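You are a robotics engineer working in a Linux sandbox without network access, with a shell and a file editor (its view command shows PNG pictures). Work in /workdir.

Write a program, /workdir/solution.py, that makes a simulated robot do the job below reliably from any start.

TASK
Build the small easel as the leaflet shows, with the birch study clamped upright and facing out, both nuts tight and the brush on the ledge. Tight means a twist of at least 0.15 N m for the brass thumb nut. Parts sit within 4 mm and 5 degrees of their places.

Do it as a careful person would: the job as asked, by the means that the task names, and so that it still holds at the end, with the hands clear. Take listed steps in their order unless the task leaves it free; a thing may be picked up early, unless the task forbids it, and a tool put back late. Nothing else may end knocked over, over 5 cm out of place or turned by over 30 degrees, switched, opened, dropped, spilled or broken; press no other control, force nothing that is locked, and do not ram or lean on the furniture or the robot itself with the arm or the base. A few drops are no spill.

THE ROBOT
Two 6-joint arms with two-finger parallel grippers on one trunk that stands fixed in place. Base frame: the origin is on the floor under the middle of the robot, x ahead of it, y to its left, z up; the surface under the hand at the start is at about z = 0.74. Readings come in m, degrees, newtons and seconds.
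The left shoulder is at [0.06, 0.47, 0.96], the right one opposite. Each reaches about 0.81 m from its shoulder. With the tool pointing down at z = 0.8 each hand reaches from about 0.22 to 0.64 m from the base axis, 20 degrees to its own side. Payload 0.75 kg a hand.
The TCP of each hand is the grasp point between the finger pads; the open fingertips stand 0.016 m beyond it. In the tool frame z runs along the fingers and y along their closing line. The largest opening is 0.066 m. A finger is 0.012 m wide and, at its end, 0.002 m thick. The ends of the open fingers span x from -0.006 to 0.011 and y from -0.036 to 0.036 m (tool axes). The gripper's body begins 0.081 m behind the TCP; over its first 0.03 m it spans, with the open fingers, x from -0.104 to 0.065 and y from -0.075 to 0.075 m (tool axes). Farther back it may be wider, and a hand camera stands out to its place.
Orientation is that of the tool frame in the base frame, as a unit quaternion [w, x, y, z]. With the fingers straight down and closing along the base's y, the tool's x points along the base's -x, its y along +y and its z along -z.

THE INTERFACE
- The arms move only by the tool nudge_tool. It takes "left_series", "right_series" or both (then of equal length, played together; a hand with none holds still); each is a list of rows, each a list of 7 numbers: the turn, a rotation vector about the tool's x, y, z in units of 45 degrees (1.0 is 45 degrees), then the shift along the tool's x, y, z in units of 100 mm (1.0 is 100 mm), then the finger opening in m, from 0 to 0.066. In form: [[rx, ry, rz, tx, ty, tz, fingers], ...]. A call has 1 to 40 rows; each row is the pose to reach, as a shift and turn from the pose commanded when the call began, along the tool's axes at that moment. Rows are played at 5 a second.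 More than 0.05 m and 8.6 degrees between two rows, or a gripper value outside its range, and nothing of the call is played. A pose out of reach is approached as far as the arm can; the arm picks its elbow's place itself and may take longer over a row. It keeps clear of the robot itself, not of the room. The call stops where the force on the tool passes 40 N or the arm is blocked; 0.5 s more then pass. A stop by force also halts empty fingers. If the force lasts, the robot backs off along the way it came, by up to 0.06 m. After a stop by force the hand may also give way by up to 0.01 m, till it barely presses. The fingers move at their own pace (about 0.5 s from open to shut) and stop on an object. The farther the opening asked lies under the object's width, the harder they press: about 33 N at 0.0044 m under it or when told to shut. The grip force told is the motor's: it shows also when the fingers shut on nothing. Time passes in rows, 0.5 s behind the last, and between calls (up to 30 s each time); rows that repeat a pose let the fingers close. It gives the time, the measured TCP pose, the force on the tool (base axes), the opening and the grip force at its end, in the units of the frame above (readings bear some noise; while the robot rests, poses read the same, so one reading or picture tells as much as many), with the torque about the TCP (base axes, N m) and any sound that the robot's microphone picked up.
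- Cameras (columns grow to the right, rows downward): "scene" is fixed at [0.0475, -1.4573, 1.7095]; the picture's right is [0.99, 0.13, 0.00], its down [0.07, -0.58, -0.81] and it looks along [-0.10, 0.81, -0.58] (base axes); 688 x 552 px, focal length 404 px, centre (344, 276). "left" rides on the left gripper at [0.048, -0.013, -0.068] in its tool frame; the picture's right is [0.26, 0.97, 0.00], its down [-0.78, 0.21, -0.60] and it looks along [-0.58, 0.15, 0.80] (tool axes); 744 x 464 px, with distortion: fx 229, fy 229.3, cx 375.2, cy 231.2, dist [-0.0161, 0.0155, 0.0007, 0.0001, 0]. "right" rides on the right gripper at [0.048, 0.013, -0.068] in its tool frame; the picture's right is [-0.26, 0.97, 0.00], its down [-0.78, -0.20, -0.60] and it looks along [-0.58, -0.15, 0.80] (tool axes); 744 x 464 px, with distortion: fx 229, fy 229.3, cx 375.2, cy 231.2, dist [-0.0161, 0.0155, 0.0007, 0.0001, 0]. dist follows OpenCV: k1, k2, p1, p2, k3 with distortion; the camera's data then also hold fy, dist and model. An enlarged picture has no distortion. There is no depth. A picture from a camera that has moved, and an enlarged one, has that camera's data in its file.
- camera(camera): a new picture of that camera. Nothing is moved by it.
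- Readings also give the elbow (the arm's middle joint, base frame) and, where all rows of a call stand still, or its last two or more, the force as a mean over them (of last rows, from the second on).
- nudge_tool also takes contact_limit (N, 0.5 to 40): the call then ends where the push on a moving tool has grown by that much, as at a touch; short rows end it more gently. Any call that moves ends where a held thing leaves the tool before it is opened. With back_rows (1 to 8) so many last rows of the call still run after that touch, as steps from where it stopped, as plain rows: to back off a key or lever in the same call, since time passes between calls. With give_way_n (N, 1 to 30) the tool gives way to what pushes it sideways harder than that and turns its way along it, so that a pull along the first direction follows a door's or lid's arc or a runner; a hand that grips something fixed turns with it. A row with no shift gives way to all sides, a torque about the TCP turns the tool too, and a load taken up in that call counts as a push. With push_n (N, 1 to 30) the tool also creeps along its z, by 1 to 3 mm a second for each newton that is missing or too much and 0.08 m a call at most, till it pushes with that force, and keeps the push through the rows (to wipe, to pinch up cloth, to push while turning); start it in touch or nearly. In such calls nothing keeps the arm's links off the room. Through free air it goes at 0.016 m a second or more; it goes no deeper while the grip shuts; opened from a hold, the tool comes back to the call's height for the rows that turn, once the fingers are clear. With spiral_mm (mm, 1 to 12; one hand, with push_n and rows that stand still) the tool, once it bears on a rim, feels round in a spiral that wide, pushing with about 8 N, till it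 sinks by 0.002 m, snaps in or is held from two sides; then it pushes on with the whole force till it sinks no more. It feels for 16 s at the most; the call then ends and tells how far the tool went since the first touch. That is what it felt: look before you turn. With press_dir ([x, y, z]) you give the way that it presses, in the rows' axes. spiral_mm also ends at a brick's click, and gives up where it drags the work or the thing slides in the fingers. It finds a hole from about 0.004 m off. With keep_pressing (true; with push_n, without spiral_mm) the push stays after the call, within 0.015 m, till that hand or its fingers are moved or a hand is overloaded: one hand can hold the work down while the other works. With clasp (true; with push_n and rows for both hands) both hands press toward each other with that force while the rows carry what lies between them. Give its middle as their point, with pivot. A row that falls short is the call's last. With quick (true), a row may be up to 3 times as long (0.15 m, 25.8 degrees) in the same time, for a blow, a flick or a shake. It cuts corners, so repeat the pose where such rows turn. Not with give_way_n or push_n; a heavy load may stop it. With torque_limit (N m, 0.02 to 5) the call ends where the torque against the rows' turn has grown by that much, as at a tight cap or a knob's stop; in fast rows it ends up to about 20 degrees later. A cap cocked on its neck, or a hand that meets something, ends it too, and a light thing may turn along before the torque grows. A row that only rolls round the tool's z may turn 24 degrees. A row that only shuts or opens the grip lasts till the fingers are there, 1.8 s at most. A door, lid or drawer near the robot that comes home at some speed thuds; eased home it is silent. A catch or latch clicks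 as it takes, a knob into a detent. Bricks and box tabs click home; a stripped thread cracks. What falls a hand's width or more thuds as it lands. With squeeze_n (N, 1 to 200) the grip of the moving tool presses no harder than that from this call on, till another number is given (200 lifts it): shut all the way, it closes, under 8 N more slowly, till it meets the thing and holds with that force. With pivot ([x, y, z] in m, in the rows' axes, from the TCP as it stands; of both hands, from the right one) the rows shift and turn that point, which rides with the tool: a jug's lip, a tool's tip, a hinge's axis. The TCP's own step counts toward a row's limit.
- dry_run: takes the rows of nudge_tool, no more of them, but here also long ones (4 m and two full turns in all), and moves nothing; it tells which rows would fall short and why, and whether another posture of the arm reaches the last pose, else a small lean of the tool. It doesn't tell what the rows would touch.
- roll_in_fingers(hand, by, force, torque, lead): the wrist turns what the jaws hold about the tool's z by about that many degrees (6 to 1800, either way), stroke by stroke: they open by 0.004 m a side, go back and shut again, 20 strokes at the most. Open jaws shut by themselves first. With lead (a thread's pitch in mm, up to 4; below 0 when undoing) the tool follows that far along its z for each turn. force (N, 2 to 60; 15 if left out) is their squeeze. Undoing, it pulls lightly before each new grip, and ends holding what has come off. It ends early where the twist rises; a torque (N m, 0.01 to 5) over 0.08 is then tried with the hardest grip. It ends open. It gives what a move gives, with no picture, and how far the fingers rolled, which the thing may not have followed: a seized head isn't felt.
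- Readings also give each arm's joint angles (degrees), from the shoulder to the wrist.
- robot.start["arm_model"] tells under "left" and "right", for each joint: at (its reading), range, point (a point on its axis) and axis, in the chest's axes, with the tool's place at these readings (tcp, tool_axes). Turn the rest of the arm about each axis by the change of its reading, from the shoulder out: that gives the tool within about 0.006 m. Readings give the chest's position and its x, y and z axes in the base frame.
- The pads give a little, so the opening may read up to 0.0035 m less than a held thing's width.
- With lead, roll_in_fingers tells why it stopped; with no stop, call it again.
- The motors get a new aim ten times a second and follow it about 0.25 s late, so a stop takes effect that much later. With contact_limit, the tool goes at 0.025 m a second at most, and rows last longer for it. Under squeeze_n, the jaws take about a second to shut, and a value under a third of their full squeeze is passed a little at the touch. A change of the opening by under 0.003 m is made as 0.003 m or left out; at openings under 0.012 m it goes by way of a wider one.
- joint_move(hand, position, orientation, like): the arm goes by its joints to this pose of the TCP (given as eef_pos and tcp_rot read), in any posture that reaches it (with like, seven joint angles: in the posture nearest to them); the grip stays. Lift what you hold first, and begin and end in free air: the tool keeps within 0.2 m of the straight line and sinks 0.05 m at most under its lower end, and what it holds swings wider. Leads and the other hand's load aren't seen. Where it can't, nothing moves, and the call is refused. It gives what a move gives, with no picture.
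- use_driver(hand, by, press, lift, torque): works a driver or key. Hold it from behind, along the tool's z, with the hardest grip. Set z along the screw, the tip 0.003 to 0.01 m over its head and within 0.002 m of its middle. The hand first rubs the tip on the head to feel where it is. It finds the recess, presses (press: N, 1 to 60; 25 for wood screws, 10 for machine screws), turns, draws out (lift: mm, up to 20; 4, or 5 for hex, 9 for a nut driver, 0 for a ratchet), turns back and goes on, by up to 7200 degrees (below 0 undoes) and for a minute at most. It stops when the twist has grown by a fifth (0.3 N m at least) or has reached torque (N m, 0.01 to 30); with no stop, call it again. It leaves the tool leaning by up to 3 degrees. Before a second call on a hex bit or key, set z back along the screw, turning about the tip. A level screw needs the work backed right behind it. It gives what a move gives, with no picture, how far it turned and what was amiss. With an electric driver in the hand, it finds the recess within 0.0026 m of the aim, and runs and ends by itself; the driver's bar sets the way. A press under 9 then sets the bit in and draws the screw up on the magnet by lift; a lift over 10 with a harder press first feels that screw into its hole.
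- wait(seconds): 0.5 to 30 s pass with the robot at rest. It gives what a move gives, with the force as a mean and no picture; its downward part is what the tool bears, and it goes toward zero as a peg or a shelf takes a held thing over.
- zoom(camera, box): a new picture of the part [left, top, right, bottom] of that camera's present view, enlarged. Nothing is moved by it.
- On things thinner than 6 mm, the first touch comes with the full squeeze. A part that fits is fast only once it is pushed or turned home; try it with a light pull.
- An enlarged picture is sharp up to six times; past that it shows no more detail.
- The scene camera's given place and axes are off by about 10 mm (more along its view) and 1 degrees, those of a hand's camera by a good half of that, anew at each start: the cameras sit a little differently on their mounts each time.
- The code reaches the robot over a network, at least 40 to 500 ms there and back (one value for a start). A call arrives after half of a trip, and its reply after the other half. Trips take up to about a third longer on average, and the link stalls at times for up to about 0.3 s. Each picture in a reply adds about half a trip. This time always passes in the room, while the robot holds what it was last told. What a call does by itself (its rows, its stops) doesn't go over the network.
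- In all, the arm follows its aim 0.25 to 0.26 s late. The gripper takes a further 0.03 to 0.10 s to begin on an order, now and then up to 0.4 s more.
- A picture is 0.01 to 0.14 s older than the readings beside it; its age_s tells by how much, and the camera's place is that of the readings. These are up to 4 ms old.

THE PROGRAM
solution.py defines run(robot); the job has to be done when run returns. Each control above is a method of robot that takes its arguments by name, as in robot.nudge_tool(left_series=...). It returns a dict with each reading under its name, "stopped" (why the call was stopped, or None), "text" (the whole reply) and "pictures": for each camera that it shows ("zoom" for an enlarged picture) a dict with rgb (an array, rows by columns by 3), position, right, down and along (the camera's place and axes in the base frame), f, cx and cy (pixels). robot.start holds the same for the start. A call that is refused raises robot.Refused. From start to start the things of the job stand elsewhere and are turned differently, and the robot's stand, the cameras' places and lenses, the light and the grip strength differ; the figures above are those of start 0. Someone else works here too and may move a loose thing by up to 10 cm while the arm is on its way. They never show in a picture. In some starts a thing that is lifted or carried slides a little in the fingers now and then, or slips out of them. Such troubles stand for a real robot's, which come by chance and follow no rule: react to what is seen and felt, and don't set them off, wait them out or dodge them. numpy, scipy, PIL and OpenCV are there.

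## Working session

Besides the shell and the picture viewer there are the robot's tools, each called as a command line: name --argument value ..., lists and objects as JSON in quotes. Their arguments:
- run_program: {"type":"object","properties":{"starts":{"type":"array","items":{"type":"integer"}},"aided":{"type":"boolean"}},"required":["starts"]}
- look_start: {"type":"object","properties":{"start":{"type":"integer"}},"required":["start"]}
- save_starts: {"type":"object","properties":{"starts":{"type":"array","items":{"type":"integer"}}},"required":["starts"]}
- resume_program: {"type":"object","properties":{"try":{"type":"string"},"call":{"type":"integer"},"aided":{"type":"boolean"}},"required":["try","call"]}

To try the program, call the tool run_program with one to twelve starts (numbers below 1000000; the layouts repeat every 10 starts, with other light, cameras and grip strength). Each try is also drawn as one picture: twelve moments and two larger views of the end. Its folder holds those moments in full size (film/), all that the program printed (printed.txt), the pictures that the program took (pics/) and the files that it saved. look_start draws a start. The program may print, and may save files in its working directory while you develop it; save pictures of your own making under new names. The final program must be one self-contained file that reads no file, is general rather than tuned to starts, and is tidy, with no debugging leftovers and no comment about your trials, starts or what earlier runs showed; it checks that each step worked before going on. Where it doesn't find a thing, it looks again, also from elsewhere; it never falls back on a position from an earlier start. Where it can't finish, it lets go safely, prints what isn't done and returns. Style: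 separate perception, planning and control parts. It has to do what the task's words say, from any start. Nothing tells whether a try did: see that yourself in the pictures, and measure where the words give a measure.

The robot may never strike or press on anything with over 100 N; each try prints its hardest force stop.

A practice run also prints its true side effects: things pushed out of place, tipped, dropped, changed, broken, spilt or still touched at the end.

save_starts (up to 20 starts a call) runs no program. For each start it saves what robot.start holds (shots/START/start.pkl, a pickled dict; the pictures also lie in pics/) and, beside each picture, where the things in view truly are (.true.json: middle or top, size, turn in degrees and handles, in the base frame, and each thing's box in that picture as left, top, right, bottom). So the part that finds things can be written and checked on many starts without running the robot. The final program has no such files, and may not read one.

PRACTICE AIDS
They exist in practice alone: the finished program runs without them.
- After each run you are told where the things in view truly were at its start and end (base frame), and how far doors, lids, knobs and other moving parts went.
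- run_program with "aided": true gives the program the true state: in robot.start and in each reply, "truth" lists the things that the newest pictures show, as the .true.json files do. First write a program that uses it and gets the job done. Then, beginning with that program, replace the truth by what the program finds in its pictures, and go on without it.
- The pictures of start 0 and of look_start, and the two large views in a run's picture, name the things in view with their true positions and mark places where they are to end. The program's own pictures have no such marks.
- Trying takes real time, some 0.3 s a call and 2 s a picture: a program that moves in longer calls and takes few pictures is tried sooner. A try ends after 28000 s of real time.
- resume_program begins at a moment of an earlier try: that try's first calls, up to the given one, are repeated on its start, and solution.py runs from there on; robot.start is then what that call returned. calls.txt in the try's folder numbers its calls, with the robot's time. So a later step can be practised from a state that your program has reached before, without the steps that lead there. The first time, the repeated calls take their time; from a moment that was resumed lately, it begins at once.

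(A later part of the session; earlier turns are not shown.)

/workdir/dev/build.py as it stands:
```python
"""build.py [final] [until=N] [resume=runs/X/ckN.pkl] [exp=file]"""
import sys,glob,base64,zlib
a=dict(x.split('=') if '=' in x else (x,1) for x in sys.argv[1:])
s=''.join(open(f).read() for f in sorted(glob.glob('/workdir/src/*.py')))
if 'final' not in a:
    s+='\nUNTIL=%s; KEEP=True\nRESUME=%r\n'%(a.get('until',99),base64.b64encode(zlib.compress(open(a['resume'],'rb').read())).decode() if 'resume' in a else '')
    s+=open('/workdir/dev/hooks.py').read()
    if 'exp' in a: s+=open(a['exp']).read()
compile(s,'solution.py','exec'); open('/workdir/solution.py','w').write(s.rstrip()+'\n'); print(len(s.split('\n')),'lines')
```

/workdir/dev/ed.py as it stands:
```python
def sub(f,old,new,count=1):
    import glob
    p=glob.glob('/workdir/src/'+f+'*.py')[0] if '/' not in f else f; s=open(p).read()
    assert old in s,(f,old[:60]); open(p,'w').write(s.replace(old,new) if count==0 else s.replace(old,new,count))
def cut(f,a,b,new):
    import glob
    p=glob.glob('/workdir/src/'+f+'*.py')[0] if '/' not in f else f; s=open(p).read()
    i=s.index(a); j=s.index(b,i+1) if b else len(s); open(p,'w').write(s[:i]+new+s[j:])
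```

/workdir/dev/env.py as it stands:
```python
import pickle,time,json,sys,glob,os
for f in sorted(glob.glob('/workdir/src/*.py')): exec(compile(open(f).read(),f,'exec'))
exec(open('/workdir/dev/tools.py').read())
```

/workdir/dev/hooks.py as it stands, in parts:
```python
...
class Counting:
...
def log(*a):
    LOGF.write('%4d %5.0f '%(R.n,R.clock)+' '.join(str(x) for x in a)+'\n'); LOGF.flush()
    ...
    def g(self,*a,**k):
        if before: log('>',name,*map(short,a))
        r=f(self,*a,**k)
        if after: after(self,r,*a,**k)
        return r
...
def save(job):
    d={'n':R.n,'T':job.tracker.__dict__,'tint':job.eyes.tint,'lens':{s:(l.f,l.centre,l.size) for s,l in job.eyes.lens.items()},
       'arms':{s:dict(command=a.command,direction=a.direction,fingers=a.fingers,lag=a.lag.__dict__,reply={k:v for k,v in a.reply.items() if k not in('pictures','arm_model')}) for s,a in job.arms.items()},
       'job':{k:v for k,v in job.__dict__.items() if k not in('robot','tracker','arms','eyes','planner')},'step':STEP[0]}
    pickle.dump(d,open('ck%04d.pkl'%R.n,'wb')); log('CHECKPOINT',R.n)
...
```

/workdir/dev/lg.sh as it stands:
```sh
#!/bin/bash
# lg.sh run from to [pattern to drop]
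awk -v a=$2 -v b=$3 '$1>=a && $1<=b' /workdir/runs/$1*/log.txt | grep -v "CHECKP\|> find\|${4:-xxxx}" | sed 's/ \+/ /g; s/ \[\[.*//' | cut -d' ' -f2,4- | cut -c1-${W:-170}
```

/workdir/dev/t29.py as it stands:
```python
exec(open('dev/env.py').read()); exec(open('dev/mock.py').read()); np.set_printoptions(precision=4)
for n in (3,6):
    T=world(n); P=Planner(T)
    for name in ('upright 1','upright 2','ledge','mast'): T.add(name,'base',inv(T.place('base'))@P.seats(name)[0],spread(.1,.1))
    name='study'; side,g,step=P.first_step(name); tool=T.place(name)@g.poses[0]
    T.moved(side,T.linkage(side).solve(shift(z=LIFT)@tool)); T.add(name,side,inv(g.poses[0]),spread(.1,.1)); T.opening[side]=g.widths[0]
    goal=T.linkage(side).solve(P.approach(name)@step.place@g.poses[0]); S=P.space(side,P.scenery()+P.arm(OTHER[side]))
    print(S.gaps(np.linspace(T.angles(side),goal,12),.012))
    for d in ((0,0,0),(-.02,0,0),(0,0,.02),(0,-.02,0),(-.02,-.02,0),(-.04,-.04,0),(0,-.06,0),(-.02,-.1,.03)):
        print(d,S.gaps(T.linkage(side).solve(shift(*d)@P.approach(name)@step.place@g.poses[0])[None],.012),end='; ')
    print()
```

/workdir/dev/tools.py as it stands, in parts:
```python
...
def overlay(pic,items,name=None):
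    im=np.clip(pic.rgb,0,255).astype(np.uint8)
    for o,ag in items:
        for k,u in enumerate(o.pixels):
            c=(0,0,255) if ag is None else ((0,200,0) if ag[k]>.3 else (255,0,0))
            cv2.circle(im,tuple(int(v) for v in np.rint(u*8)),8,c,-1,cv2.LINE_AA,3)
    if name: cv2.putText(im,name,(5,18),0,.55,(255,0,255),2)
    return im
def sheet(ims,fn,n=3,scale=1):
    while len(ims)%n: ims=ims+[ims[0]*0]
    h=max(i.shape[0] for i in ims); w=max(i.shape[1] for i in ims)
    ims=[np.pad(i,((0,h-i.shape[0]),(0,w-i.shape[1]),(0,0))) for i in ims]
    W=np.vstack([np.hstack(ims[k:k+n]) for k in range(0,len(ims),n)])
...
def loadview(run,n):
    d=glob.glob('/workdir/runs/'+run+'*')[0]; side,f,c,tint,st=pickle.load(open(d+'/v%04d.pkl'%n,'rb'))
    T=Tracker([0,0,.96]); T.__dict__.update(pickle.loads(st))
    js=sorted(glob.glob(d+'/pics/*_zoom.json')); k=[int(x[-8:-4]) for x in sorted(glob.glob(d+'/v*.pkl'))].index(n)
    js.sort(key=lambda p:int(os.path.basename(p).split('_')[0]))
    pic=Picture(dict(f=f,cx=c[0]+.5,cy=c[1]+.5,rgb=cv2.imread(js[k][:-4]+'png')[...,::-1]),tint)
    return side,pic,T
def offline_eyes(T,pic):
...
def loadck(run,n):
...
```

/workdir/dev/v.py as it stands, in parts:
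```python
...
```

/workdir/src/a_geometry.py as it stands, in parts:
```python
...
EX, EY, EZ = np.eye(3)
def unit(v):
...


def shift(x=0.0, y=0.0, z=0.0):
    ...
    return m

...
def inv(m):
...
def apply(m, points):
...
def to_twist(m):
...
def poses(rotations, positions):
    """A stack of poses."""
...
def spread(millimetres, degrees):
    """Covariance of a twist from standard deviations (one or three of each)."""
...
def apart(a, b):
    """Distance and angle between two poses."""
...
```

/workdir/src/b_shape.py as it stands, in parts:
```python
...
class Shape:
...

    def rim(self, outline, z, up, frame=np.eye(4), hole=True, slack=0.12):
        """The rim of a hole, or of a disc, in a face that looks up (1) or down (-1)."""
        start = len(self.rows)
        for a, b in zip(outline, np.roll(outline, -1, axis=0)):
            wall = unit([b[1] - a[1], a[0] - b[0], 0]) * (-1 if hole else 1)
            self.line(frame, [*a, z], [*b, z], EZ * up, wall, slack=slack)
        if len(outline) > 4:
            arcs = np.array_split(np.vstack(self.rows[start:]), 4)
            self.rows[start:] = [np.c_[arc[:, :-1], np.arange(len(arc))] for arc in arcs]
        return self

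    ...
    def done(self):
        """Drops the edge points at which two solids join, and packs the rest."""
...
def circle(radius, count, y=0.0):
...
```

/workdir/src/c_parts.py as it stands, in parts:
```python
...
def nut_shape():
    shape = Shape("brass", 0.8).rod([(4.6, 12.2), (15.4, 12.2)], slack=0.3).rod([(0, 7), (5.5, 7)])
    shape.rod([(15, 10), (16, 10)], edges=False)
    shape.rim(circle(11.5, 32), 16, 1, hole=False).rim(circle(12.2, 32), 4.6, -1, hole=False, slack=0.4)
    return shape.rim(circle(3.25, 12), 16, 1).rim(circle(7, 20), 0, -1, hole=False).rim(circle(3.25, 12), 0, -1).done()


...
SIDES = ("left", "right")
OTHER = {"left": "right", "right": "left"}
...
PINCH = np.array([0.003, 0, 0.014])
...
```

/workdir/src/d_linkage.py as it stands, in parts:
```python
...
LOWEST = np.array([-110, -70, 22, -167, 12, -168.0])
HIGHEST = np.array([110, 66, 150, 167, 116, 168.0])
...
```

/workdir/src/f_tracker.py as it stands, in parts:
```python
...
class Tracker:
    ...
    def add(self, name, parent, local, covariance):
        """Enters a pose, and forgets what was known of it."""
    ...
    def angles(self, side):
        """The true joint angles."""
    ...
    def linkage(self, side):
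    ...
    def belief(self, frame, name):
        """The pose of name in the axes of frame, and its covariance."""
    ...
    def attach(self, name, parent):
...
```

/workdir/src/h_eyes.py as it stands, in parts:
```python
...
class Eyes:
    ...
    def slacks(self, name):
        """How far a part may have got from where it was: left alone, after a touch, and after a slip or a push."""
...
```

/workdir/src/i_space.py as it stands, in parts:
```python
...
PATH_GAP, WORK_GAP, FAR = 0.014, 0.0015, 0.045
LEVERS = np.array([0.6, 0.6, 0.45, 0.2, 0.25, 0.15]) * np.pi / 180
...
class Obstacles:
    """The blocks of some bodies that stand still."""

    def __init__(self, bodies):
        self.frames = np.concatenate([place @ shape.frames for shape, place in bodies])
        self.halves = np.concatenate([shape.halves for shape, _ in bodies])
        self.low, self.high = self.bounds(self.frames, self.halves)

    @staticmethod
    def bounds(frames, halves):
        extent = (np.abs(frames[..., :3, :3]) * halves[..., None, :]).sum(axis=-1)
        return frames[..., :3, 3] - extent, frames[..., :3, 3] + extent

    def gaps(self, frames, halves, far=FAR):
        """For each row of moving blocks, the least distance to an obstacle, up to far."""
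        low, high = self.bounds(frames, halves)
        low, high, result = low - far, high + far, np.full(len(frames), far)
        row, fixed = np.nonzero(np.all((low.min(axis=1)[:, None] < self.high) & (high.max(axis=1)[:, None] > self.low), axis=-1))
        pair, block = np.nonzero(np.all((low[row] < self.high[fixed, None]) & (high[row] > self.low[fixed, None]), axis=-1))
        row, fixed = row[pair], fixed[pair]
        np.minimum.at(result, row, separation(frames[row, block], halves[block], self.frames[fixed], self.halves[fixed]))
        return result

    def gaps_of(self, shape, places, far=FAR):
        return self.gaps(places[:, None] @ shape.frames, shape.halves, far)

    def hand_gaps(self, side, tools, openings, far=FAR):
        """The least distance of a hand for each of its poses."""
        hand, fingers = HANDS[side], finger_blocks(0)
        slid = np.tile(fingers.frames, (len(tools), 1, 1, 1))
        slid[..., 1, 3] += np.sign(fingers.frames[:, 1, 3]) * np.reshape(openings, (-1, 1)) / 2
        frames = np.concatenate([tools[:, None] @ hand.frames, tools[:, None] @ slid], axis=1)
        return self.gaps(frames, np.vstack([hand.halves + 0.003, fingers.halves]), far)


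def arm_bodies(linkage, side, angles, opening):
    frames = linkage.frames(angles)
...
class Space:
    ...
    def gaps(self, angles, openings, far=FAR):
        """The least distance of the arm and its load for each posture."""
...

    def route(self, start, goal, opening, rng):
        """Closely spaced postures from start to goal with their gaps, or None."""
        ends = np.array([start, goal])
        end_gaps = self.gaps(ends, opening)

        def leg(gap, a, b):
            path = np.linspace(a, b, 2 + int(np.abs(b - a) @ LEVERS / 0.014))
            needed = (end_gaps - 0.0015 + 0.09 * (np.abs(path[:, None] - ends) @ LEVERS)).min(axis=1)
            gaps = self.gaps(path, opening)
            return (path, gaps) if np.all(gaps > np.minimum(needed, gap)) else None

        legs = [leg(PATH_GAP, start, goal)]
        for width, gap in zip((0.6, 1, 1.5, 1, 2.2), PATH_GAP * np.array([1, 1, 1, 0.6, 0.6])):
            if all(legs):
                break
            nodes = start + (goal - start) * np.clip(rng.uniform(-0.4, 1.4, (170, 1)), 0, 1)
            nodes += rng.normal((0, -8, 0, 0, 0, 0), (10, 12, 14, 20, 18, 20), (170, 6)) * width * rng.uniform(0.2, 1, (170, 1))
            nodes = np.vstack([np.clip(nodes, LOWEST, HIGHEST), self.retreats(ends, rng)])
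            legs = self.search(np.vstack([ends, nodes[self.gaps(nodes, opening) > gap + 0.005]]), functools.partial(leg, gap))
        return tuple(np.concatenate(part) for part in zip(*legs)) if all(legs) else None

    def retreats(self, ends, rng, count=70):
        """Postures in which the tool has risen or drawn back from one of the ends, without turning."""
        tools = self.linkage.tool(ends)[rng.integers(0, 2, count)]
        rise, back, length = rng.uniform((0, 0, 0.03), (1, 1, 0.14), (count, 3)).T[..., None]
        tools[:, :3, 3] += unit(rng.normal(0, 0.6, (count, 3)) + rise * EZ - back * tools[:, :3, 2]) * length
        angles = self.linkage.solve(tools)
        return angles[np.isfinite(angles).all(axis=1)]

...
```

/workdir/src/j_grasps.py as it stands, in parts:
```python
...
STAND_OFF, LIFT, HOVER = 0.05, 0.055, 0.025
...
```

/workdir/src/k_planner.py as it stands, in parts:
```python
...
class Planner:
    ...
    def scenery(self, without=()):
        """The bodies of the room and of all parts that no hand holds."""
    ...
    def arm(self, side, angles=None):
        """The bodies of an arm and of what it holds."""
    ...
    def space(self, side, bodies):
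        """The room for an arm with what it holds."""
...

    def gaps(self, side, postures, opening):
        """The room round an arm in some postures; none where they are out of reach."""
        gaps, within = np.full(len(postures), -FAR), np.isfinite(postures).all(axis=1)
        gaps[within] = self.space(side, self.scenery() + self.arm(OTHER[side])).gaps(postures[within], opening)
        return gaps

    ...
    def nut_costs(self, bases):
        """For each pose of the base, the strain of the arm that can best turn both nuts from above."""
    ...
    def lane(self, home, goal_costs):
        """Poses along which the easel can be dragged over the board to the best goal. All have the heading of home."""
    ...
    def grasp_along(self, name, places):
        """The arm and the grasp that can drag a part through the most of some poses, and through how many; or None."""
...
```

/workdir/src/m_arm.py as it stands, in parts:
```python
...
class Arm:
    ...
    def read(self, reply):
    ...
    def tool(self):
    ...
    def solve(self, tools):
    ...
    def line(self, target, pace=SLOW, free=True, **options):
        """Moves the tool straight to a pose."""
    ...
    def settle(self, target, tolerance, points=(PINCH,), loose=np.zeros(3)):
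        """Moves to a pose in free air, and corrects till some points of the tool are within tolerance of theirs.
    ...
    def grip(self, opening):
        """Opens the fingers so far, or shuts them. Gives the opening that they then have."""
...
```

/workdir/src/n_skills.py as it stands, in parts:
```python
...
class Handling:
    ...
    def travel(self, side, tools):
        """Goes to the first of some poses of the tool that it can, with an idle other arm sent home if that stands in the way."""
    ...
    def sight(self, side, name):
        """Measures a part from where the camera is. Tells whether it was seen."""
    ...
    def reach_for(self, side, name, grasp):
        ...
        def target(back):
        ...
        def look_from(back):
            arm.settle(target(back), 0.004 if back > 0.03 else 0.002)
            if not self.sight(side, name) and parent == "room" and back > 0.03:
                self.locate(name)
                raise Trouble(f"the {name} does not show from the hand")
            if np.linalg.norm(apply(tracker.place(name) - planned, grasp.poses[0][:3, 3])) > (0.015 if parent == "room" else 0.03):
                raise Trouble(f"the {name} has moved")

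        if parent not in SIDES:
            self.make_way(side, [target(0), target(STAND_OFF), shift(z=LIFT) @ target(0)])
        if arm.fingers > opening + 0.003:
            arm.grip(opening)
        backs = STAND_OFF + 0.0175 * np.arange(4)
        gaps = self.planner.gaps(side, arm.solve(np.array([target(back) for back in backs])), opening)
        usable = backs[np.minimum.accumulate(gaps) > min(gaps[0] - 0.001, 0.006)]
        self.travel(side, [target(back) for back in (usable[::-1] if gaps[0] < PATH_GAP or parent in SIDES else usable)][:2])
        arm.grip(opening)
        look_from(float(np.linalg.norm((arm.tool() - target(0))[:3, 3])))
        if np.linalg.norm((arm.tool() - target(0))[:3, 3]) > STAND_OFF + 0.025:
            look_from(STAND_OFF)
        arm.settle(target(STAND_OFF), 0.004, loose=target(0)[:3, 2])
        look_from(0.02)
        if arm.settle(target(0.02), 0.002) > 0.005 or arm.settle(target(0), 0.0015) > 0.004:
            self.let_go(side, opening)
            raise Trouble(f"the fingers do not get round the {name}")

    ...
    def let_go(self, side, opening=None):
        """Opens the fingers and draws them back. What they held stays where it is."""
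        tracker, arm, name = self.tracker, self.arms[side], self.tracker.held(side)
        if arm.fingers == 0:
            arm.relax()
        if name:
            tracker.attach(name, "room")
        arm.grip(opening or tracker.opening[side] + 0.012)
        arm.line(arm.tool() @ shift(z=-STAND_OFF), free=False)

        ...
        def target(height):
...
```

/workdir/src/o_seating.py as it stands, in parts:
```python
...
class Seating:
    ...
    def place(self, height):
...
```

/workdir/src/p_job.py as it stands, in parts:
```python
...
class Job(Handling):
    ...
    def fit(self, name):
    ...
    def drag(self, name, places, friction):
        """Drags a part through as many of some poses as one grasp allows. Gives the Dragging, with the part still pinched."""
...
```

```bash
cd /workdir; ls runs/019_start4/*.pkl | grep ck; cat > dev/t30.py <<'EOF'
exec(open('dev/env.py').read()); np.set_printoptions(precision=4)
T=loadck('019',349); P=Planner(T)
L=P.lane(T.place('home'),lambda p:2*P.nut_costs(p)); side,g,c=P.grasp_along('base',L[1:]); print(side,c,len(L),g.costs,apply(g.poses[0],PINCH))
tools=np.array([T.place('base')@g.poses[0]@shift(z=-b) for b in (0,.025,.05,.0675,.085,.1025)]); q=T.linkage(side).solve(tools); print(q.round(), T.angles(side).round())
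print(P.gaps(side,q,.037))
S=P.space(side,P.scenery()+P.arm(OTHER[side]))
for k in (2,3):
    print(S.gaps(np.linspace(T.angles(side),q[k],14),.037))
    for i in range(3): t=time.time(); print(P.route(side,q[k]) is not None,time.time()-t)
EOF
python dev/t30.py
```

```text
runs/019_start4/ck0297.pkl
runs/019_start4/ck0306.pkl
runs/019_start4/ck0322.pkl
runs/019_start4/ck0346.pkl
runs/019_start4/ck0349.pkl
right 20 29 [1.2254] [-0.072 -0.107  0.013]
[[ 56.  37. 104. -71.  34. 114.]
 [ 57.  33. 107. -68.  36. 113.]
 [ 59.  29. 109. -65.  38. 111.]
 [ 61.  26. 110. -63.  39. 110.]
 [ 62.  24. 111. -61.  41. 109.]
 [ 64.  21. 112. -59.  42. 108.]] [ 21.  45.  86. 113.  81.  55.]
[0.0064 0.0064 0.0227 0.0402 0.045  0.0443]
[ 0.0026 -0.011   0.0041 -0.0004  0.0113  0.0059  0.0008 -0.0089 -0.0072 -0.0085 -0.0021  0.0117  0.007   0.0227]
False 3.540229558944702
False 3.598775863647461
False 3.7122251987457275
[ 0.0026 -0.0123  0.0062 -0.0031  0.012   0.0101  0.0094 -0.0018 -0.0047 -0.0012  0.0081  0.0208  0.0232  0.0402]
False 3.6365535259246826
False 3.6159446239471436
False 3.888300895690918
```

```bash
cd /workdir; cat > /tmp/p5.py <<'EOF'
exec(open('/workdir/dev/ed.py').read())
cut('i_','        def leg(gap','        legs = [leg(','''        def needed(gap, angles):
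            """Near a tight end less of a gap will do."""
            return np.minimum((end_gaps - 0.0015 + 0.1 * np.maximum(np.abs(angles[:, None] - ends) @ LEVERS - 0.04, 0)).min(axis=1), gap)

        def leg(gap, a, b):
            path = np.linspace(a, b, 2 + int(np.abs(b - a) @ LEVERS / 0.014))
            gaps = self.gaps(path, opening)
            return (path, gaps) if np.all(gaps > needed(gap, path)) else None

''')
sub('i_','nodes[self.gaps(nodes, opening) > gap + 0.005]]','nodes[self.gaps(nodes, opening) > 1.3 * needed(gap, nodes)]]')
sub('i_','''        rise, back, length = rng.uniform((0, 0, 0.03), (1, 1, 0.14), (count, 3)).T[..., None]
        tools[:, :3, 3] += unit(rng.normal(0, 0.6, (count, 3)) + rise * EZ - back * tools[:, :3, 2]) * length''','''        ways = np.where(rng.random((count, 1)) < 0.5, EZ, -tools[:, :3, 2]) + rng.normal(size=(count, 3)) * rng.choice((0, 0.5, 1.5), (count, 1))
        tools[:, :3, 3] += unit(ways) * rng.uniform(0.02, 0.14, (count, 1))''')
cut('k_','    def gaps(self, side, postures','    def route(self','''    def stand_off(self, side, tool, opening):
        """How far back along the fingers from a pose of the tool the hand is clear of things, or as clear as it gets."""
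        backs, space = STAND_OFF + 0.015 * np.arange(6), self.space(side, self.scenery() + self.arm(OTHER[side]))
        postures = space.linkage.solve(np.array([tool @ shift(z=-back) for back in backs]))
        gaps, within = np.full(len(backs), -FAR), np.isfinite(postures).all(axis=1)
        gaps[within] = space.gaps(postures[within], opening)
        usable = np.minimum.accumulate(gaps) > min(gaps[0] - 0.002, 0.004)
        return backs[np.where(usable, np.minimum(gaps, PATH_GAP + 0.004) - 0.05 * backs, -1).argmax()]

''')
cut('n_','        backs = STAND_OFF + 0.0175','        look_from(0.02)','''        far = max(self.planner.stand_off(side, target(0), opening), 0.08 * (parent in SIDES))
        self.travel(side, [target(far), target(STAND_OFF)])
        arm.grip(opening)
        if apart(arm.tool(), target(0))[0] > STAND_OFF + 0.02:
            look_from(far)
        look_from(STAND_OFF)
        arm.settle(target(STAND_OFF), 0.004, loose=target(0)[:3, 2])
''')
sub('n_','arm.line(arm.tool() @ shift(z=-STAND_OFF), free=False)','arm.line(arm.tool() @ shift(z=-self.planner.stand_off(side, arm.tool(), arm.fingers)), free=False)')
EOF
python /tmp/p5.py; sed -i '/^print(P.gaps/d' dev/t30.py; python dev/t30.py | tail -8; python dev/t28.py 6 study 2>&1 | cut -c1-150;  python dev/t29.py | tail -2
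```

```text
[ 0.0026 -0.011   0.0041 -0.0004  0.0113  0.0059  0.0008 -0.0089 -0.0072 -0.0085 -0.0021  0.0117  0.007   0.0227]
False 3.035651206970215
False 3.178100347518921
True 3.1269333362579346
[ 0.0026 -0.0123  0.0062 -0.0031  0.012   0.0101  0.0094 -0.0018 -0.0047 -0.0012  0.0081  0.0208  0.0232  0.0402]
True 2.4398458003997803
True 2.9780030250549316
True 3.1645119190216064
layout 6 (0.557, -0.02) []
  study: right picks at [  0. -30. 112.] az 77 pitch 39 q [   1   58   45   53   71 -100]
      seat cost 3.6 az 86 pitch 41 q [ 23  37  73  53  57 -82] [ 0.532 -0.08   0.871] 0.9s
      NO ROUTE
   slide -0.06 ('right', array([1.613]), array([  0. , -83.5,  63. ]), 'az 85 pitch 1 q [  12   50   89  102   79 -130]')
[ 0.027   0.0325  0.038   0.0414  0.0422  0.0425  0.0279  0.0122 -0.0044 -0.0101  0.0101  0.0219]
(0, 0, 0) [0.0219]; (-0.02, 0, 0) [0.0312]; (0, 0, 0.02) [0.029]; (0, -0.02, 0) [0.0306]; (-0.02, -0.02, 0) [0.0312]; (-0.04, -0.04, 0) [0.0353]; (0, -0.06, 0) [0.0308]; (-0.02, -0.1, 0.03) [0.045]; 
```

```bash
cd /workdir; cat > /tmp/p6.py <<'EOF'
exec(open('/workdir/dev/ed.py').read())
cut('i_','        def leg(gap','    def retreats','''        def leg(gap, a, b):
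            path = np.linspace(a, b, 2 + int(np.abs(b - a) @ LEVERS / 0.014))
            gaps = self.gaps(path, opening)
            return path, gaps, gaps - needed(gap, path)

        legs = self.search(ends, functools.partial(leg, PATH_GAP))
        for width, gap in zip((0.6, 1, 1.5, 1, 2.2), PATH_GAP * np.array([1, 1, 1, 0.6, 0.6])):
            if legs:
                break
            nodes = start + (goal - start) * np.clip(rng.uniform(-0.4, 1.4, (170, 1)), 0, 1)
            nodes += rng.normal((0, -8, 0, 0, 0, 0), (10, 12, 14, 20, 18, 20), (170, 6)) * width * rng.uniform(0.2, 1, (170, 1))
            nodes = np.vstack([np.clip(nodes, LOWEST, HIGHEST), self.retreats(ends, rng)])
            legs = self.search(np.vstack([ends, nodes[self.gaps(nodes, opening) > 1.3 * needed(gap, nodes)]]), functools.partial(leg, gap))
        return legs and tuple(np.concatenate(part) for part in zip(*legs))[:2]

''')
cut('i_','    @staticmethod\n    def search',None,'''    @staticmethod
    def search(nodes, leg):
        """A short chain of free legs from the first node to the second, or None. Legs near a spot that was blocked grow dearer."""
        points, tried = nodes * LEVERS, {}
        squares = ((points[:, None] - points) ** 2).sum(axis=-1) + 1e-9
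        lengths = np.sqrt(squares) + 0.3 * squares + 0.02
        while len(tried) < 100:
            before, chain = dijkstra(lengths, indices=1, return_predecessors=True)[1], [0]
            while chain[-1] > 1 or len(chain) == 1:
                chain.append(before[chain[-1]])
            if chain[-1] < 0:
                break
            pairs = list(zip(chain, chain[1:]))
            for a, b in pairs:
                path, _, spare = tried[a, b] = tried.get((a, b)) or leg(nodes[a], nodes[b])
                if spare.min() < 0:
                    near = ((points - path[spare.argmin()] * LEVERS) ** 2).sum(axis=1)
                    along = np.clip((squares + near[:, None] - near) / (2 * squares), 0, 1)
                    passing = (1 - along) * near[:, None] + along * near - along * (1 - along) * squares
                    lengths += (lengths > 0) * 0.15 * np.exp(-passing / 0.04 ** 2)
                    lengths[a, b] = lengths[b, a] = 0
                    break
            else:
                return [tried[pair] for pair in pairs]
        return None


''')
EOF
python /tmp/p6.py; python dev/t30.py | tail -8; python dev/t28.py 6 study 2>&1 | cut -c1-150
```

```text
[ 0.0026 -0.011   0.0041 -0.0004  0.0113  0.0059  0.0008 -0.0089 -0.0072 -0.0085 -0.0021  0.0117  0.007   0.0227]
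True 0.12672019004821777
True 0.09462809562683105
True 0.12142324447631836
[ 0.0026 -0.0123  0.0062 -0.0031  0.012   0.0101  0.0094 -0.0018 -0.0047 -0.0012  0.0081  0.0208  0.0232  0.0402]
True 0.09327912330627441
True 0.08337783813476562
True 0.06484580039978027
layout 6 (0.557, -0.02) []
  study: right picks at [  0. -30. 112.] az 77 pitch 39 q [   1   58   45   53   71 -100]
      seat cost 3.6 az 86 pitch 41 q [ 23  37  73  53  57 -82] [ 0.532 -0.08   0.871] 0.9s
   slide -0.06 ('right', array([1.613]), array([  0. , -83.5,  63. ]), 'az 85 pitch 1 q [  12   50   89  102   79 -130]')
```

```bash
cd /workdir; cat > dev/e10.py <<'EOF'
def experiment(job):
    T,P=job.tracker,job.planner
    T.add('home','base',np.eye(4),spread(.01,.01)); T.attach('home','room')
    for k in range(3):
        L=P.lane(T.place('home'),lambda p:2*P.nut_costs(p)); log('lane',len(L),(L[-1]-T.place('home'))[:2,3]*1e3,P.nut_costs(L[-1:]),P.nut_costs(T.place('base')[None]))
        if len(L)<4: break
        d=job.drag('base',L[1:],4.0); job.let_go(d.side); job.sight(d.side,'base'); save(job)
    def stop(*a): raise KeyError('stop')
    job.seat=stop
    try: job.fit('nut 1')
    except KeyError: pass
    del job.seat
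EOF
sed -i "s/if k not in('robot','tracker','arms','eyes','planner')/if k not in('robot','tracker','arms','eyes','planner','seat')/" dev/hooks.py
python dev/build.py resume=runs/019_start4/ck0346.pkl exp=dev/e10.py
```

```text
2567 lines
```

resume_program --try "019_start4" --call 346

```text
start 4: the program ran to its end; ended at 662 s after 93 calls; force stops 0; side effects: ez base was pushed out of place; ez nut1 is still touched; picture: runs/020_start4/film.png
truly, at the start (base frame, m): easel upright middle [0.475, 0.151, 0.759], turned -92.0 degrees; easel upright middle [0.485, 0.209, 0.759], turned -88.0 degrees; easel mast middle [0.465, 0.257, 0.759], turned -89.0 degrees; easel ledge middle [0.337, -0.31, 0.761], turned -93.0 degrees; birch study middle [0.625, -0.275, 0.813], turned -90.0 degrees; easel clamp block middle [0.572, -0.311, 0.763], turned 15.0 degrees; easel head rail middle [0.443, 0.327, 0.758], turned 178.0 degrees; sable brush middle [0.345, -0.02, 0.765], turned -106.0 degrees; brass thumb nut middle [0.634, 0.204, 0.759], turned -67.0 degrees; brass thumb nut middle [0.661, 0.132, 0.759], turned 148.0 degrees; easel base middle [0.507, -0.02, 0.774], turned -90.0 degrees; easel work board middle [0.49, -0.02, 0.759], turned -90.0 degrees; folded painting t-shirt middle [0.47, 0.515, 0.771], turned -89.0 degrees; folded painting t-shirt middle [0.48, 0.519, 0.75], turned -91.0 degrees
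truly, at the end (base frame, m): easel upright middle [0.412, -0.319, 0.878], turned -87.0 degrees; easel upright middle [0.405, -0.179, 0.878], turned -87.0 degrees; easel mast middle [0.411, -0.248, 0.887], turned -87.0 degrees; easel ledge middle [0.379, -0.25, 0.807], turned -87.0 degrees; birch study middle [0.393, -0.247, 0.871], turned -87.0 degrees; easel clamp block middle [0.421, -0.246, 0.934], turned -87.0 degrees; easel head rail middle [0.43, -0.246, 0.972], turned -87.0 degrees; sable brush middle [0.345, -0.02, 0.765], turned -40.0 degrees; brass thumb nut middle [0.634, 0.204, 0.759], turned -67.0 degrees; brass thumb nut middle [0.404, -0.04, 0.816], turned 59.0 degrees; easel work board middle [0.49, -0.02, 0.759], turned -90.0 degrees; easel base middle [0.415, -0.249, 0.774], turned -87.0 degrees; folded painting t-shirt middle [0.47, 0.515, 0.771], turned -89.0 degrees; folded painting t-shirt middle [0.48, 0.519, 0.75], turned -91.0 degrees; easel leaflet middle [0.857, -0.085, 0.873], turned -102.0 degrees
Trying again: the left arm cannot reach that far
calls 439 clock 661.4 real 192 cpu 8
```

```bash
cd /workdir; W=150 dev/lg.sh 020 297 600 grip
```

```text
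346 lane 29 [-105.1 -241.3] [0.1] [inf]
346 > watch left [ 0.5 -0.1 0.8] [base]
347 move left 197mm err [-0.5 -0.5 -0.1] 0.2deg F [-1.7 4.2 -1.2] w 41.0
347 > reach_for right base pinch[ -72. -107. 13.] z[ 0.6 0. -0.8] y[0. 1. 0.]
350 move right 191mm err [ 0.1 -0.6 -0.3] 0.3deg F [ 0.1 -0.1 1.8] w 36.7
351 see 351 right base 0.64/229
352 move right 30mm err [-0.8 -0.5 0.2] 0.4deg F [-2. -2.3 3.1] w 36.7
353 see 353 right base 0.60/193/s0.24
354 move right 20mm err [-0.4 -0.6 0.2] 0.4deg F [-2.2 -2.5 2.2] w 36.7
356 move right 27mm contact err [-1.5 2.3 -0. ] 0.4deg F [ 3.3 7.6 -4.5] w 23.8
357 see 357 left base 0.84/42
358 see 358 right base 0.59/138
358 * drag base [490. -35. 751.1] yaw 0.8 wrist 0.4 friction 4.7
359 move right 34mm contact err [-2. 2.7 0. ] 0.4deg F [ 4. 6.9 -3.4] w 23.8
360 see 360 left base 0.77/57
361 see 361 right base 0.58/138
361 * drag base [477. -64.3 751.1] yaw 1.1 wrist 0.7 friction 5.5
362 move right 21mm contact err [-3.1 2.7 -0. ] 0.9deg F [ 1.6 7.6 -5.2] w 23.8
363 see 363 left base 0.79/77
364 see 364 right base 0.59/137
364 * drag base [474.6 -81.4 751. ] yaw 2.0 wrist 1.2 friction 6.5
365 move right 33mm contact err [-3.1 3.7 0.2] 1.0deg F [ 0.9 8. -4.2] w 23.8
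366 see 366 left base 0.88/86
367 see 367 right base 0.58/136
367 * drag base [ 474.2 -110. 751.3] yaw 2.2 wrist 0.9 friction 7.8
368 move right 40mm contact err [-2.3 2.9 0.1] 1.1deg F [ 1.5 7.1 -0.2] w 23.8
369 see 369 left base 0.95/156
370 see 370 right base 0.59/136
370 * drag base [ 476.2 -147.1 751.2] yaw 1.9 wrist 0.3 friction 8.9
371 move right 21mm contact err [-1. 1. 0.] 0.8deg F [ 1.1 7.4 -1.1] w 23.8
372 see 372 left base 0.94/176
373 see 373 right base 0.58/136
373 * drag base [ 478.2 -167.5 751.2] yaw 1.6 wrist -0.2 friction 9.3
374 move right 31mm contact err [-2.2 -0.8 0.2] 0.6deg F [ 2.3 8.4 -0.1] w 23.8
375 see 375 left base 0.89/246
376 see 376 right base 0.58/137
376 * drag base [ 473. -200.3 751.2] yaw 0.7 wrist -0.9 friction 8.9
376 > let_go right
379 move right 50mm contact err [ 1. 1. -0.3] 0.2deg F [ 2.6 0.9 -3.1] w 35.6
380 see 380 right base 0.67/231
380 lane 10 [-105.2 -241.2] [0.1] [inf]
380 > watch left [ 0.4 -0.2 0.8] [base]
381 move left 179mm err [-0.3 0.2 -0. ] 0.3deg F [-6.1 4.1 1.9] w 41.0
381 > reach_for right base pinch[-72. 107. 13.] z[ 0.5 0. -0.9] y[0. 1. 0.]
382 move right 213mm err [-0.4 -0.5 1. ] 0.3deg F [-1.7 -4.1 0. ] w 35.6
384 see 384 right base 0.65/382
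385 move right 31mm err [-0.6 0.3 0.4] 0.1deg F [-1.3 -3.3 0.8] w 35.6
386 see 386 right base 0.64/289
387 move right 21mm err [-0.9 -0.8 -0.1] 0.1deg F [-1.2 -2.4 1. ] w 35.6
389 move right 25mm contact err [-3.5 4.8 0.2] 1.4deg F [ 3.1 8.2 -2.6] w 23.8
390 see 390 left base 0.82/372
391 see 391 right BAD-base 0.57/187
391 * drag base [ 464.9 -216.2 751. ] yaw 3.6 wrist 1.4 friction 5.4
392 move right 34mm contact err [-2.5 2.3 0.2] 2.4deg F [ 6. 5.6 -3.9] w 24.1
393 see 393 left base 0.73/430
394 see 394 right base 0.60/195/s0.06
394 * drag base [ 438.9 -233.9 751.6] yaw 4.4 wrist 0.8 friction 5.2
395 move right 24mm contact err [-1.9 1.5 -0.2] 2.1deg F [ 7.6 5. -3.3] w 24.1
396 see 396 left base 0.74/407
397 see 397 right base 0.59/207/s0.09
397 * drag base [ 412.7 -243.4 751.5] yaw 3.4 wrist -0.9 friction 4.5
397 > let_go right
400 move right 80mm contact err [0.1 0.7 0.7] 0.2deg F [ 1.9 3.6 -2.6] w 36.0
401 see 401 right base 0.67/391
401 lane 3 [-105.2 -241.2] [0.1] [0.3]
401 PLAN nut 1 [left,pinch[2.6 0. 9.5] z[ 0.5 -0. -0.9] y[ 0. -1. 0.],lay 2.9] [-64. 52. 68. 29. 38. 125.]
401 > reach_for left nut 1 pinch[2.6 0. 9.5] z[ 0.5 -0. -0.9] y[ 0. -1. 0.]
405 move left 222mm err [-1.2 -0.9 -1.8] 0.2deg F [-1.1 0.6 2.1] w 36.7
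406 see 406 left nut 1 0.72/106
407 move left 11mm err [-0.1 -0.5 0.1] 0.4deg F [-6.9 4.8 0.4] w 36.7
408 move left 30mm err [-0.6 0. -0.3] 0.1deg F [-5. 3. 1.1] w 36.7
409 see 409 left BAD-nut 1 0.46/76
409 TROUBLE the left arm cannot reach that far
409 PLAN nut 1 [left,pinch[ 2.1 0. 10.1] z[ 0.7 -0. -0.7] y[ 0. -1. 0.],lay 2.2] [-41. 57. 66. -56. 51. -79.]
409 > reach_for left nut 1 pinch[ 2.1 0. 10.1] z[ 0.7 -0. -0.7] y[ 0. -1. 0.]
410 move left 32mm err [0. 1.2 0. ] 0.2deg F [ 4.6 -4.7 -2.9] w 36.7
411 see 411 left nut 1 0.77/116
412 move left 29mm err [ 0.3 0.2 -0.6] 0.2deg F [-3.6 3.9 1.5] w 36.7
413 see 413 left nut 1 0.77/108
414 move left 20mm err [-1. 0.1 -0.8] 0.3deg F [-5.4 4.7 1.4] w 36.7
416 move left 55mm err [-0.2 0.4 -0. ] 0.2deg F [ 5.8 -4.6 -3.4] w 23.8
417 see 417 left nut 1 0.61/98
417 PLAN nut 1 [left,pinch[ 1.4 -0.1 9.1] z[ 0.7 0. -0.7] y[ 0. -1. -0.],lay 1.2] [-46. 50. 81. -67. 33. -80.]
417 > lay left nut 1 lay 1.2
419 move left 296mm err [-0.5 0.2 -0.2] 0.3deg F [ 5. -4.4 -2.8] w 23.8
420 see 420 left base 0.77/184 board 0.93/28 nut 1 0.80/48
421 move left 43mm err [-0.8 0.8 -1.7] 0.3deg F [-3.2 2.2 1.8] w 23.8
422 move left 2mm err [ 0.7 -1.4 1.3] 0.4deg F [ 0.8 -0.4 -3.5] w 23.8
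423 move left 2mm err [-0.2 0.3 -1.1] 0.2deg F [ 3.5 -3.4 -4.4] w 23.8
424 see 424 left nut 1 0.56/98
425 move left 14mm contact err [ 1.3 -1.3 4.4] 0.3deg F [-4.1 3.7 5.6] w 23.8
425 > let_go left
428 move left 50mm contact err [ 1.1 -0.6 -0.4] 0.4deg F [ 2.6 -4.2 -2.5] w 36.0
429 see 429 left nut 1 0.75/120
429 PLAN nut 1 [right,pinch[ 2.9 -0.8 8. ] z[ 0. -0. -1.] y[-0.3 -1. 0. ],seat 0.9] [ 37. 28. 61. 6. 99. -56.]
429 > reach_for right nut 1 pinch[ 2.9 -0.8 8. ] z[ 0. -0. -1.] y[-0.3 -1. 0. ]
429 > park left
430 move left 501mm err [0.8 0.2 1. ] 0.3deg F [ 2. -0.8 1.8] w 36.0
431 move right 156mm err [-0.4 -1. 0.2] 0.3deg F [-5.1 -5.5 0.4] w 36.0
433 see 433 right nut 1 0.64/110
434 move right 30mm err [ 0.6 -0.3 0.8] 0.3deg F [0.2 0.6 0.6] w 36.0
435 see 435 right nut 1 0.63/112
436 move right 21mm err [-0.1 -1. 0.1] 0.1deg F [-0.3 -0.5 1.3] w 36.0
438 move right 55mm err [0.3 0.2 2.1] 0.3deg F [ 0.7 -1.1 -3.1] w 23.4
439 see 439 right nut 1 0.79/97
439 PLAN nut 1 [right,pinch[ 3.8 -0.9 7.4] z[-0. -0. -1.] y[-0.3 -1. 0. ],seat 0.7] [37. 27. 62. 6. 98. 94.]
439 END base room [ 412.7 -243.2 774.2] 3.5
439 END board room [485.7 -13.4 759.5] 0.5
439 END study base [ 389.8 -244.4 871.8] 3.6
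439 END mast base [ 408. -243.2 887. ] 3.5
439 END upright 1 base [ 401.2 -173.9 877.8] 4.1
439 END upright 2 base [ 409.4 -313.6 877.9] 3.0
439 END rail base [ 426.3 -242. 972.2] 3.1
439 END clamp base [ 418.2 -242.6 934.3] 3.7
439 END brush room [339.3 -20.7 764. ] 0.7
439 END nut 1 right [399.3 -34.6 816.9] -94.3
439 END nut 2 room [626.8 212.1 756.5] -4.4
439 END ledge base [ 376.2 -246.1 807. ] 3.6
```

```bash
cd /workdir; python dev/v.py 020 358 357 394 393 409 413 424 435 439
```

```text
9
```

View /workdir/pics/m.png

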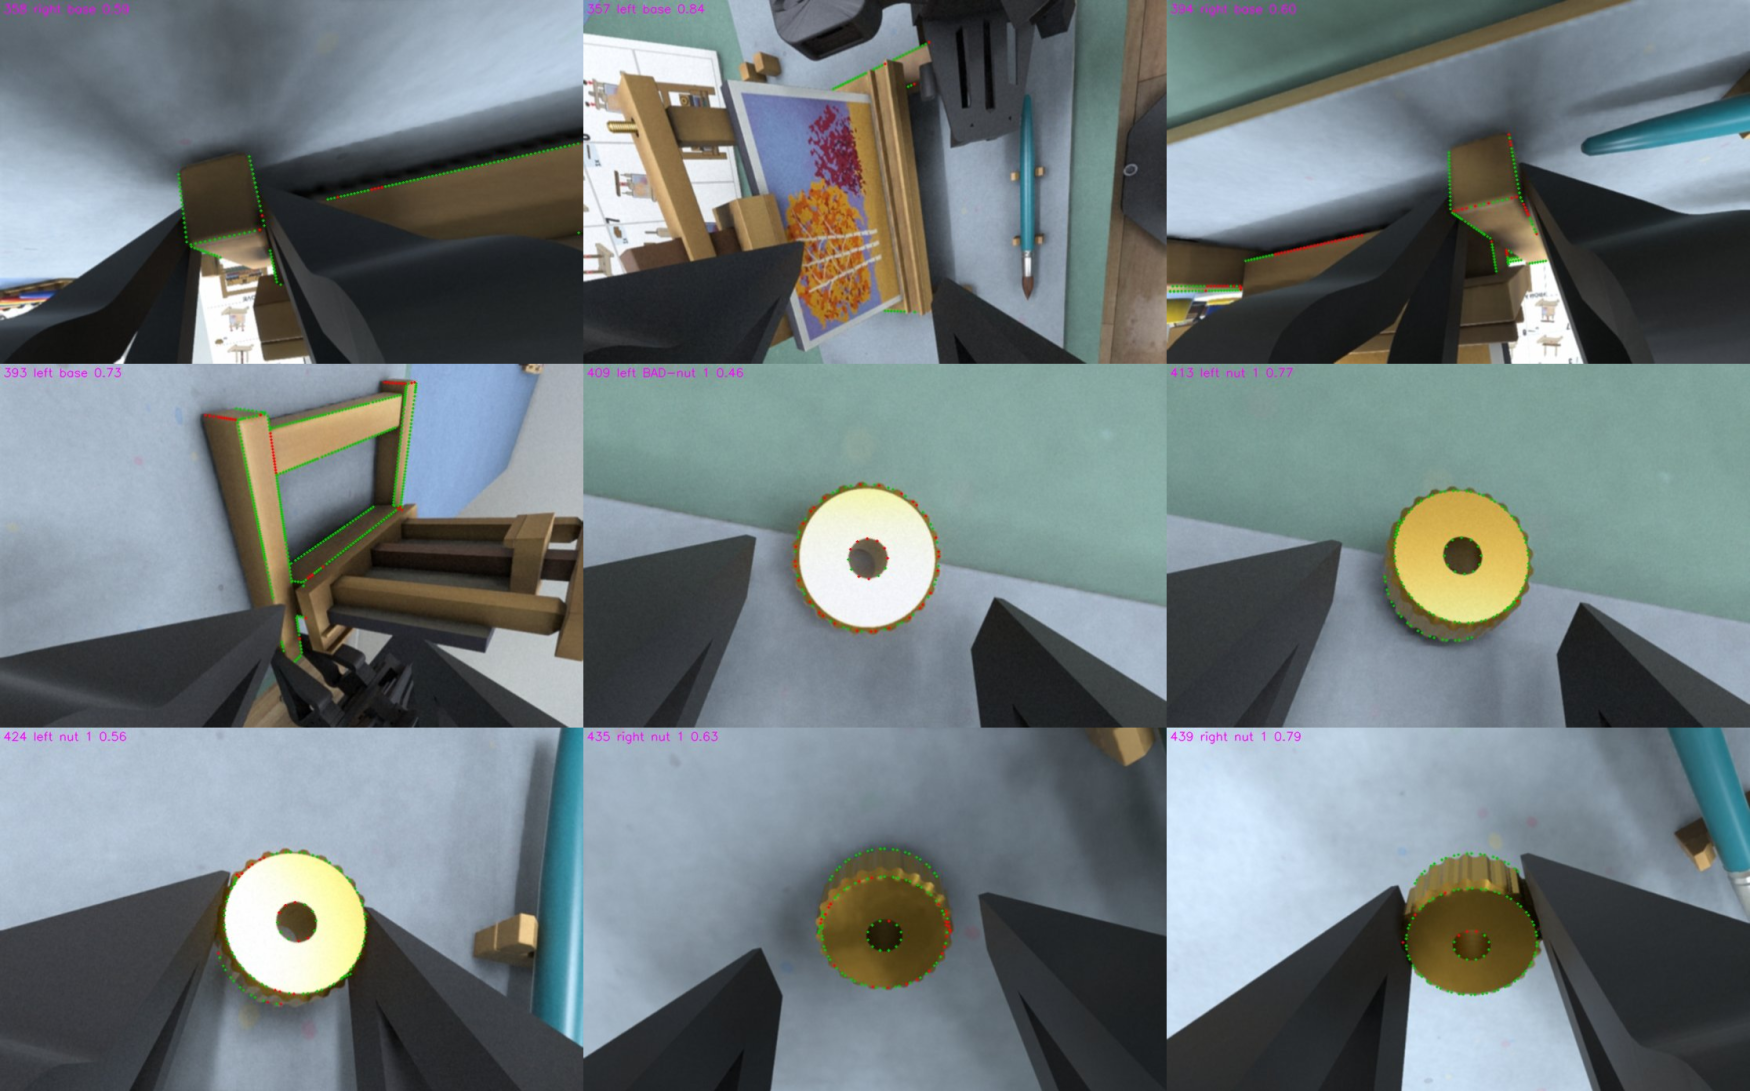

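```bash
cd /workdir; cat > /tmp/p7.py <<'EOF'
exec(open('/workdir/dev/ed.py').read())
sub('b_','''hole=True, slack=0.12):
        """The rim of a hole, or of a disc, in a face that looks up (1) or down (-1)."""''','''hole=True, slack=0.12, bevel=0.0):
        """The rim of a hole, or of a disc, in a face that looks up (1) or down (-1). Beyond a bevel the same stuff shows."""''')
sub('b_','EZ * up, wall, slack=slack)','EZ * up, unit(wall + EZ * up * bevel), slack=slack)')
sub('c_','''shape.rim(circle(11.5, 32), 16, 1, hole=False).rim''','''shape.rim(circle(11.5, 32), 16, 1, hole=False, bevel=1).rim''')
sub('c_','''shape.rim(circle(3.25, 12), 16, 1).rim(circle(7, 20), 0, -1, hole=False).rim(circle(3.25, 12), 0, -1).done()''','''shape.rim(circle(3.25, 12), 16, 1, bevel=2).rim(circle(7, 20), 0, -1, hole=False).rim(circle(3.25, 12), 0, -1, bevel=2).done()''')
sub('n_','and parent == "room" and back > 0.03','and parent == "room" and name != "base" and back > 0.03')
EOF
python /tmp/p7.py; cat > dev/t31.py <<'EOF'
exec(open('dev/env.py').read())
run,name=sys.argv[1:3]; ims=[]
for n in map(int,sys.argv[3:]):
    side,pic,T=loadview(run,n); E=offline_eyes(T,pic); sl=E.slacks(name)
    fs=[E.fit(side,pic,name,s) for s in sl[1:]]
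    print(n,side,' | '.join('%.2f/%d s%.2f %s'%(f.quality,f.count,f.support,to_twist(inv(T.belief(side+' camera',name)[0])@f.place)*U) for f in fs if f))
    if fs[0]: ims.append(overlay(pic,[(fs[0].outline,fs[0].agree)],str(n)))
sheet(ims,'pics/m.png',3,.75)
EOF
python dev/t31.py 020 'nut 1' 406 409 411 413 417 420 424 429 433 435 439
```

```text
406 left 0.10/90 s0.02 [ 0.71  0.04 -0.09  0.16 -0.08  0.28] | 0.07/103 s0.02 [ 0.83 -4.4   0.34 -3.21  4.84  2.06]
409 left 0.73/76 s0.53 [ 1.47  0.09 -0.6  -0.32 -0.24  0.31] | 0.89/76 s0.80 [-0.13 -0.83 -1.06 -3.58  5.71 -0.07]
411 left 0.31/114 s0.05 [-0.29  0.65  0.62  0.51  0.7  -0.33] | 0.38/96 s0.24 [ -1.59   0.73   7.23  -3.97 -13.07  -1.42]
413 left 0.54/110 s0.30 [ 0.83  0.98 -0.59 -0.41  0.03 -0.38] | 0.82/113 s0.71 [ 1.91  0.32 -6.37  0.45  4.71 12.85]
417 left 0.83/102 s0.72 [-0.   -0.11 -2.79  0.66  4.55  1.26] | 0.83/103 s0.74 [-0.11 -0.21 -2.85  0.42  5.06  3.24]
420 left 0.18/45 s0.05 [-1.8  -0.1   0.27  0.17  2.01 -0.08] | 0.13/49 s0.02 [ 4.45  1.83  7.09  0.79  7.04 -0.65]
424 left 0.02/99 s0.01 [ 0.81 -0.01  0.38 -0.01  0.28  0.  ] | 0.03/75 s0.01 [-4.34  0.75 -4.13 -0.4   0.13 -1.18]
429 left 0.50/108 s0.40 [-5.57  0.11 10.68 -0.43 -6.62  0.49] | 0.57/108 s0.48 [-4.66  0.08 10.56 -0.68 -9.82  5.24]
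433 right 0.34/108 s0.22 [ 4.71 -1.13  0.28  0.01  0.    0.43] | 0.56/106 s0.43 [ 4.68 -2.95  5.79 -1.22  5.88  4.37]
435 right 0.52/110 s0.49 [ 1.14 -0.55  0.04  0.03  0.08  0.23] | 0.71/110 s0.62 [-0.79  0.17 -1.55  1.12  4.55  5.28]
439 right 0.64/95 s0.53 [-1.4   1.09 -1.9   2.23  4.02  0.11] | 0.69/97 s0.57 [-1.96  1.54 -2.39  3.22  4.95  1.17]
```

```bash
cd /workdir; ls runs/020_start4/pics | grep png | tr '\n' ' '; echo; ls runs/020_start4/v*.pkl | sed 's/.*v0//; s/.pkl//' | tr '\n' ' '
```

```text
390_zoom.png 396_zoom.png 398_zoom.png 402_zoom.png 403_zoom.png 405_zoom.png 406_zoom.png 408_zoom.png 409_zoom.png 411_zoom.png 412_zoom.png 414_zoom.png 415_zoom.png 417_zoom.png 418_zoom.png 420_zoom.png 421_zoom.png 426_zoom.png 430_zoom.png 432_zoom.png 436_zoom.png 437_zoom.png 439_zoom.png 440_zoom.png 442_zoom.png 443_zoom.png 448_zoom.png 453_zoom.png 456_zoom.png 458_zoom.png 460_zoom.png 465_zoom.png 468_zoom.png 472_zoom.png 477_zoom.png 482_zoom.png 484_zoom.png 488_zoom.png 
351 353 357 358 360 361 363 364 366 367 369 370 372 373 375 376 380 384 386 390 391 393 394 396 397 401 406 409 411 413 417 420 424 429 433 435 439 
```

```bash
cd /workdir; python - <<'EOF'
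exec(open('/workdir/dev/ed.py').read())
sub('dev/tools.py',"k=[int(x[-8:-4]) for x in sorted(glob.glob(d+'/v*.pkl'))].index(n)","vs=[int(x[-8:-4]) for x in sorted(glob.glob(d+'/v*.pkl'))]; k=vs.index(n)-len(vs)")
EOF
python dev/t31.py 020 'nut 1' 406 409 411 413 417 420 424 429 433 435 439
```

```text
406 left 0.63/88 s0.44 [ 2.09  0.36  0.78 -0.77 -0.23  0.93] | 0.81/106 s0.73 [ 0.   -0.55  2.52 -4.59  6.06  1.16]
409 left 0.40/76 s0.25 [-0.2   0.59 -0.19 -0.02 -0.1  -0.06] | 0.40/76 s0.27 [-0.11  0.71 -0.17  0.45 -0.52  0.65]
411 left 0.80/115 s0.69 [-0.73  0.6   0.19 -0.71  0.89 -0.4 ] | 0.81/117 s0.76 [-0.98  0.36  0.33 -1.74  1.51 -6.65]
413 left 0.84/108 s0.76 [ 0.25 -0.36 -0.11 -0.14 -0.05 -0.06] | 0.84/108 s0.77 [ 0.26 -0.58 -0.22 -0.91  0.02 -2.05]
417 left 0.68/98 s0.54 [ 0.79  0.09  0.93 -0.16 -0.42 -0.2 ] | 0.68/98 s0.52 [ 0.65 -0.05  0.96 -0.7   0.12 -0.14]
420 left 0.75/48 s0.58 [-0.18 -0.1   0.03 -0.33  0.29  0.31] | 0.75/48 s0.58 [-0.   -0.22 -0.23 -0.62 -0.12 -0.36]
424 left 0.65/100 s0.53 [-0.2   0.02  0.2  -0.11  0.79  0.6 ] | 0.67/97 s0.54 [-0.12  0.29  0.25  0.91  0.41  2.18]
429 left 0.79/119 s0.74 [ 0.03  0.2   1.6   0.03 -0.18  0.23] | 0.79/120 s0.74 [-0.08  0.25  1.75  0.16 -0.06  1.99]
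433 right 0.70/110 s0.59 [ 0.61 -0.32  0.52  0.01  0.03 -0.91] | 0.77/110 s0.70 [ 1.02 -1.02  2.15 -1.13  0.62  9.39]
435 right 0.64/112 s0.52 [-0.08 -0.14  0.26  0.02  0.03 -1.01] | 0.69/112 s0.59 [-0.14 -0.14  0.57  0.38  0.76 -3.25]
439 right 0.75/97 s0.59 [-0.95  0.24  0.49  0.57  0.13 -0.33] | 0.76/97 s0.60 [-0.97  0.27  0.47  0.65  0.19 -1.5 ]
```

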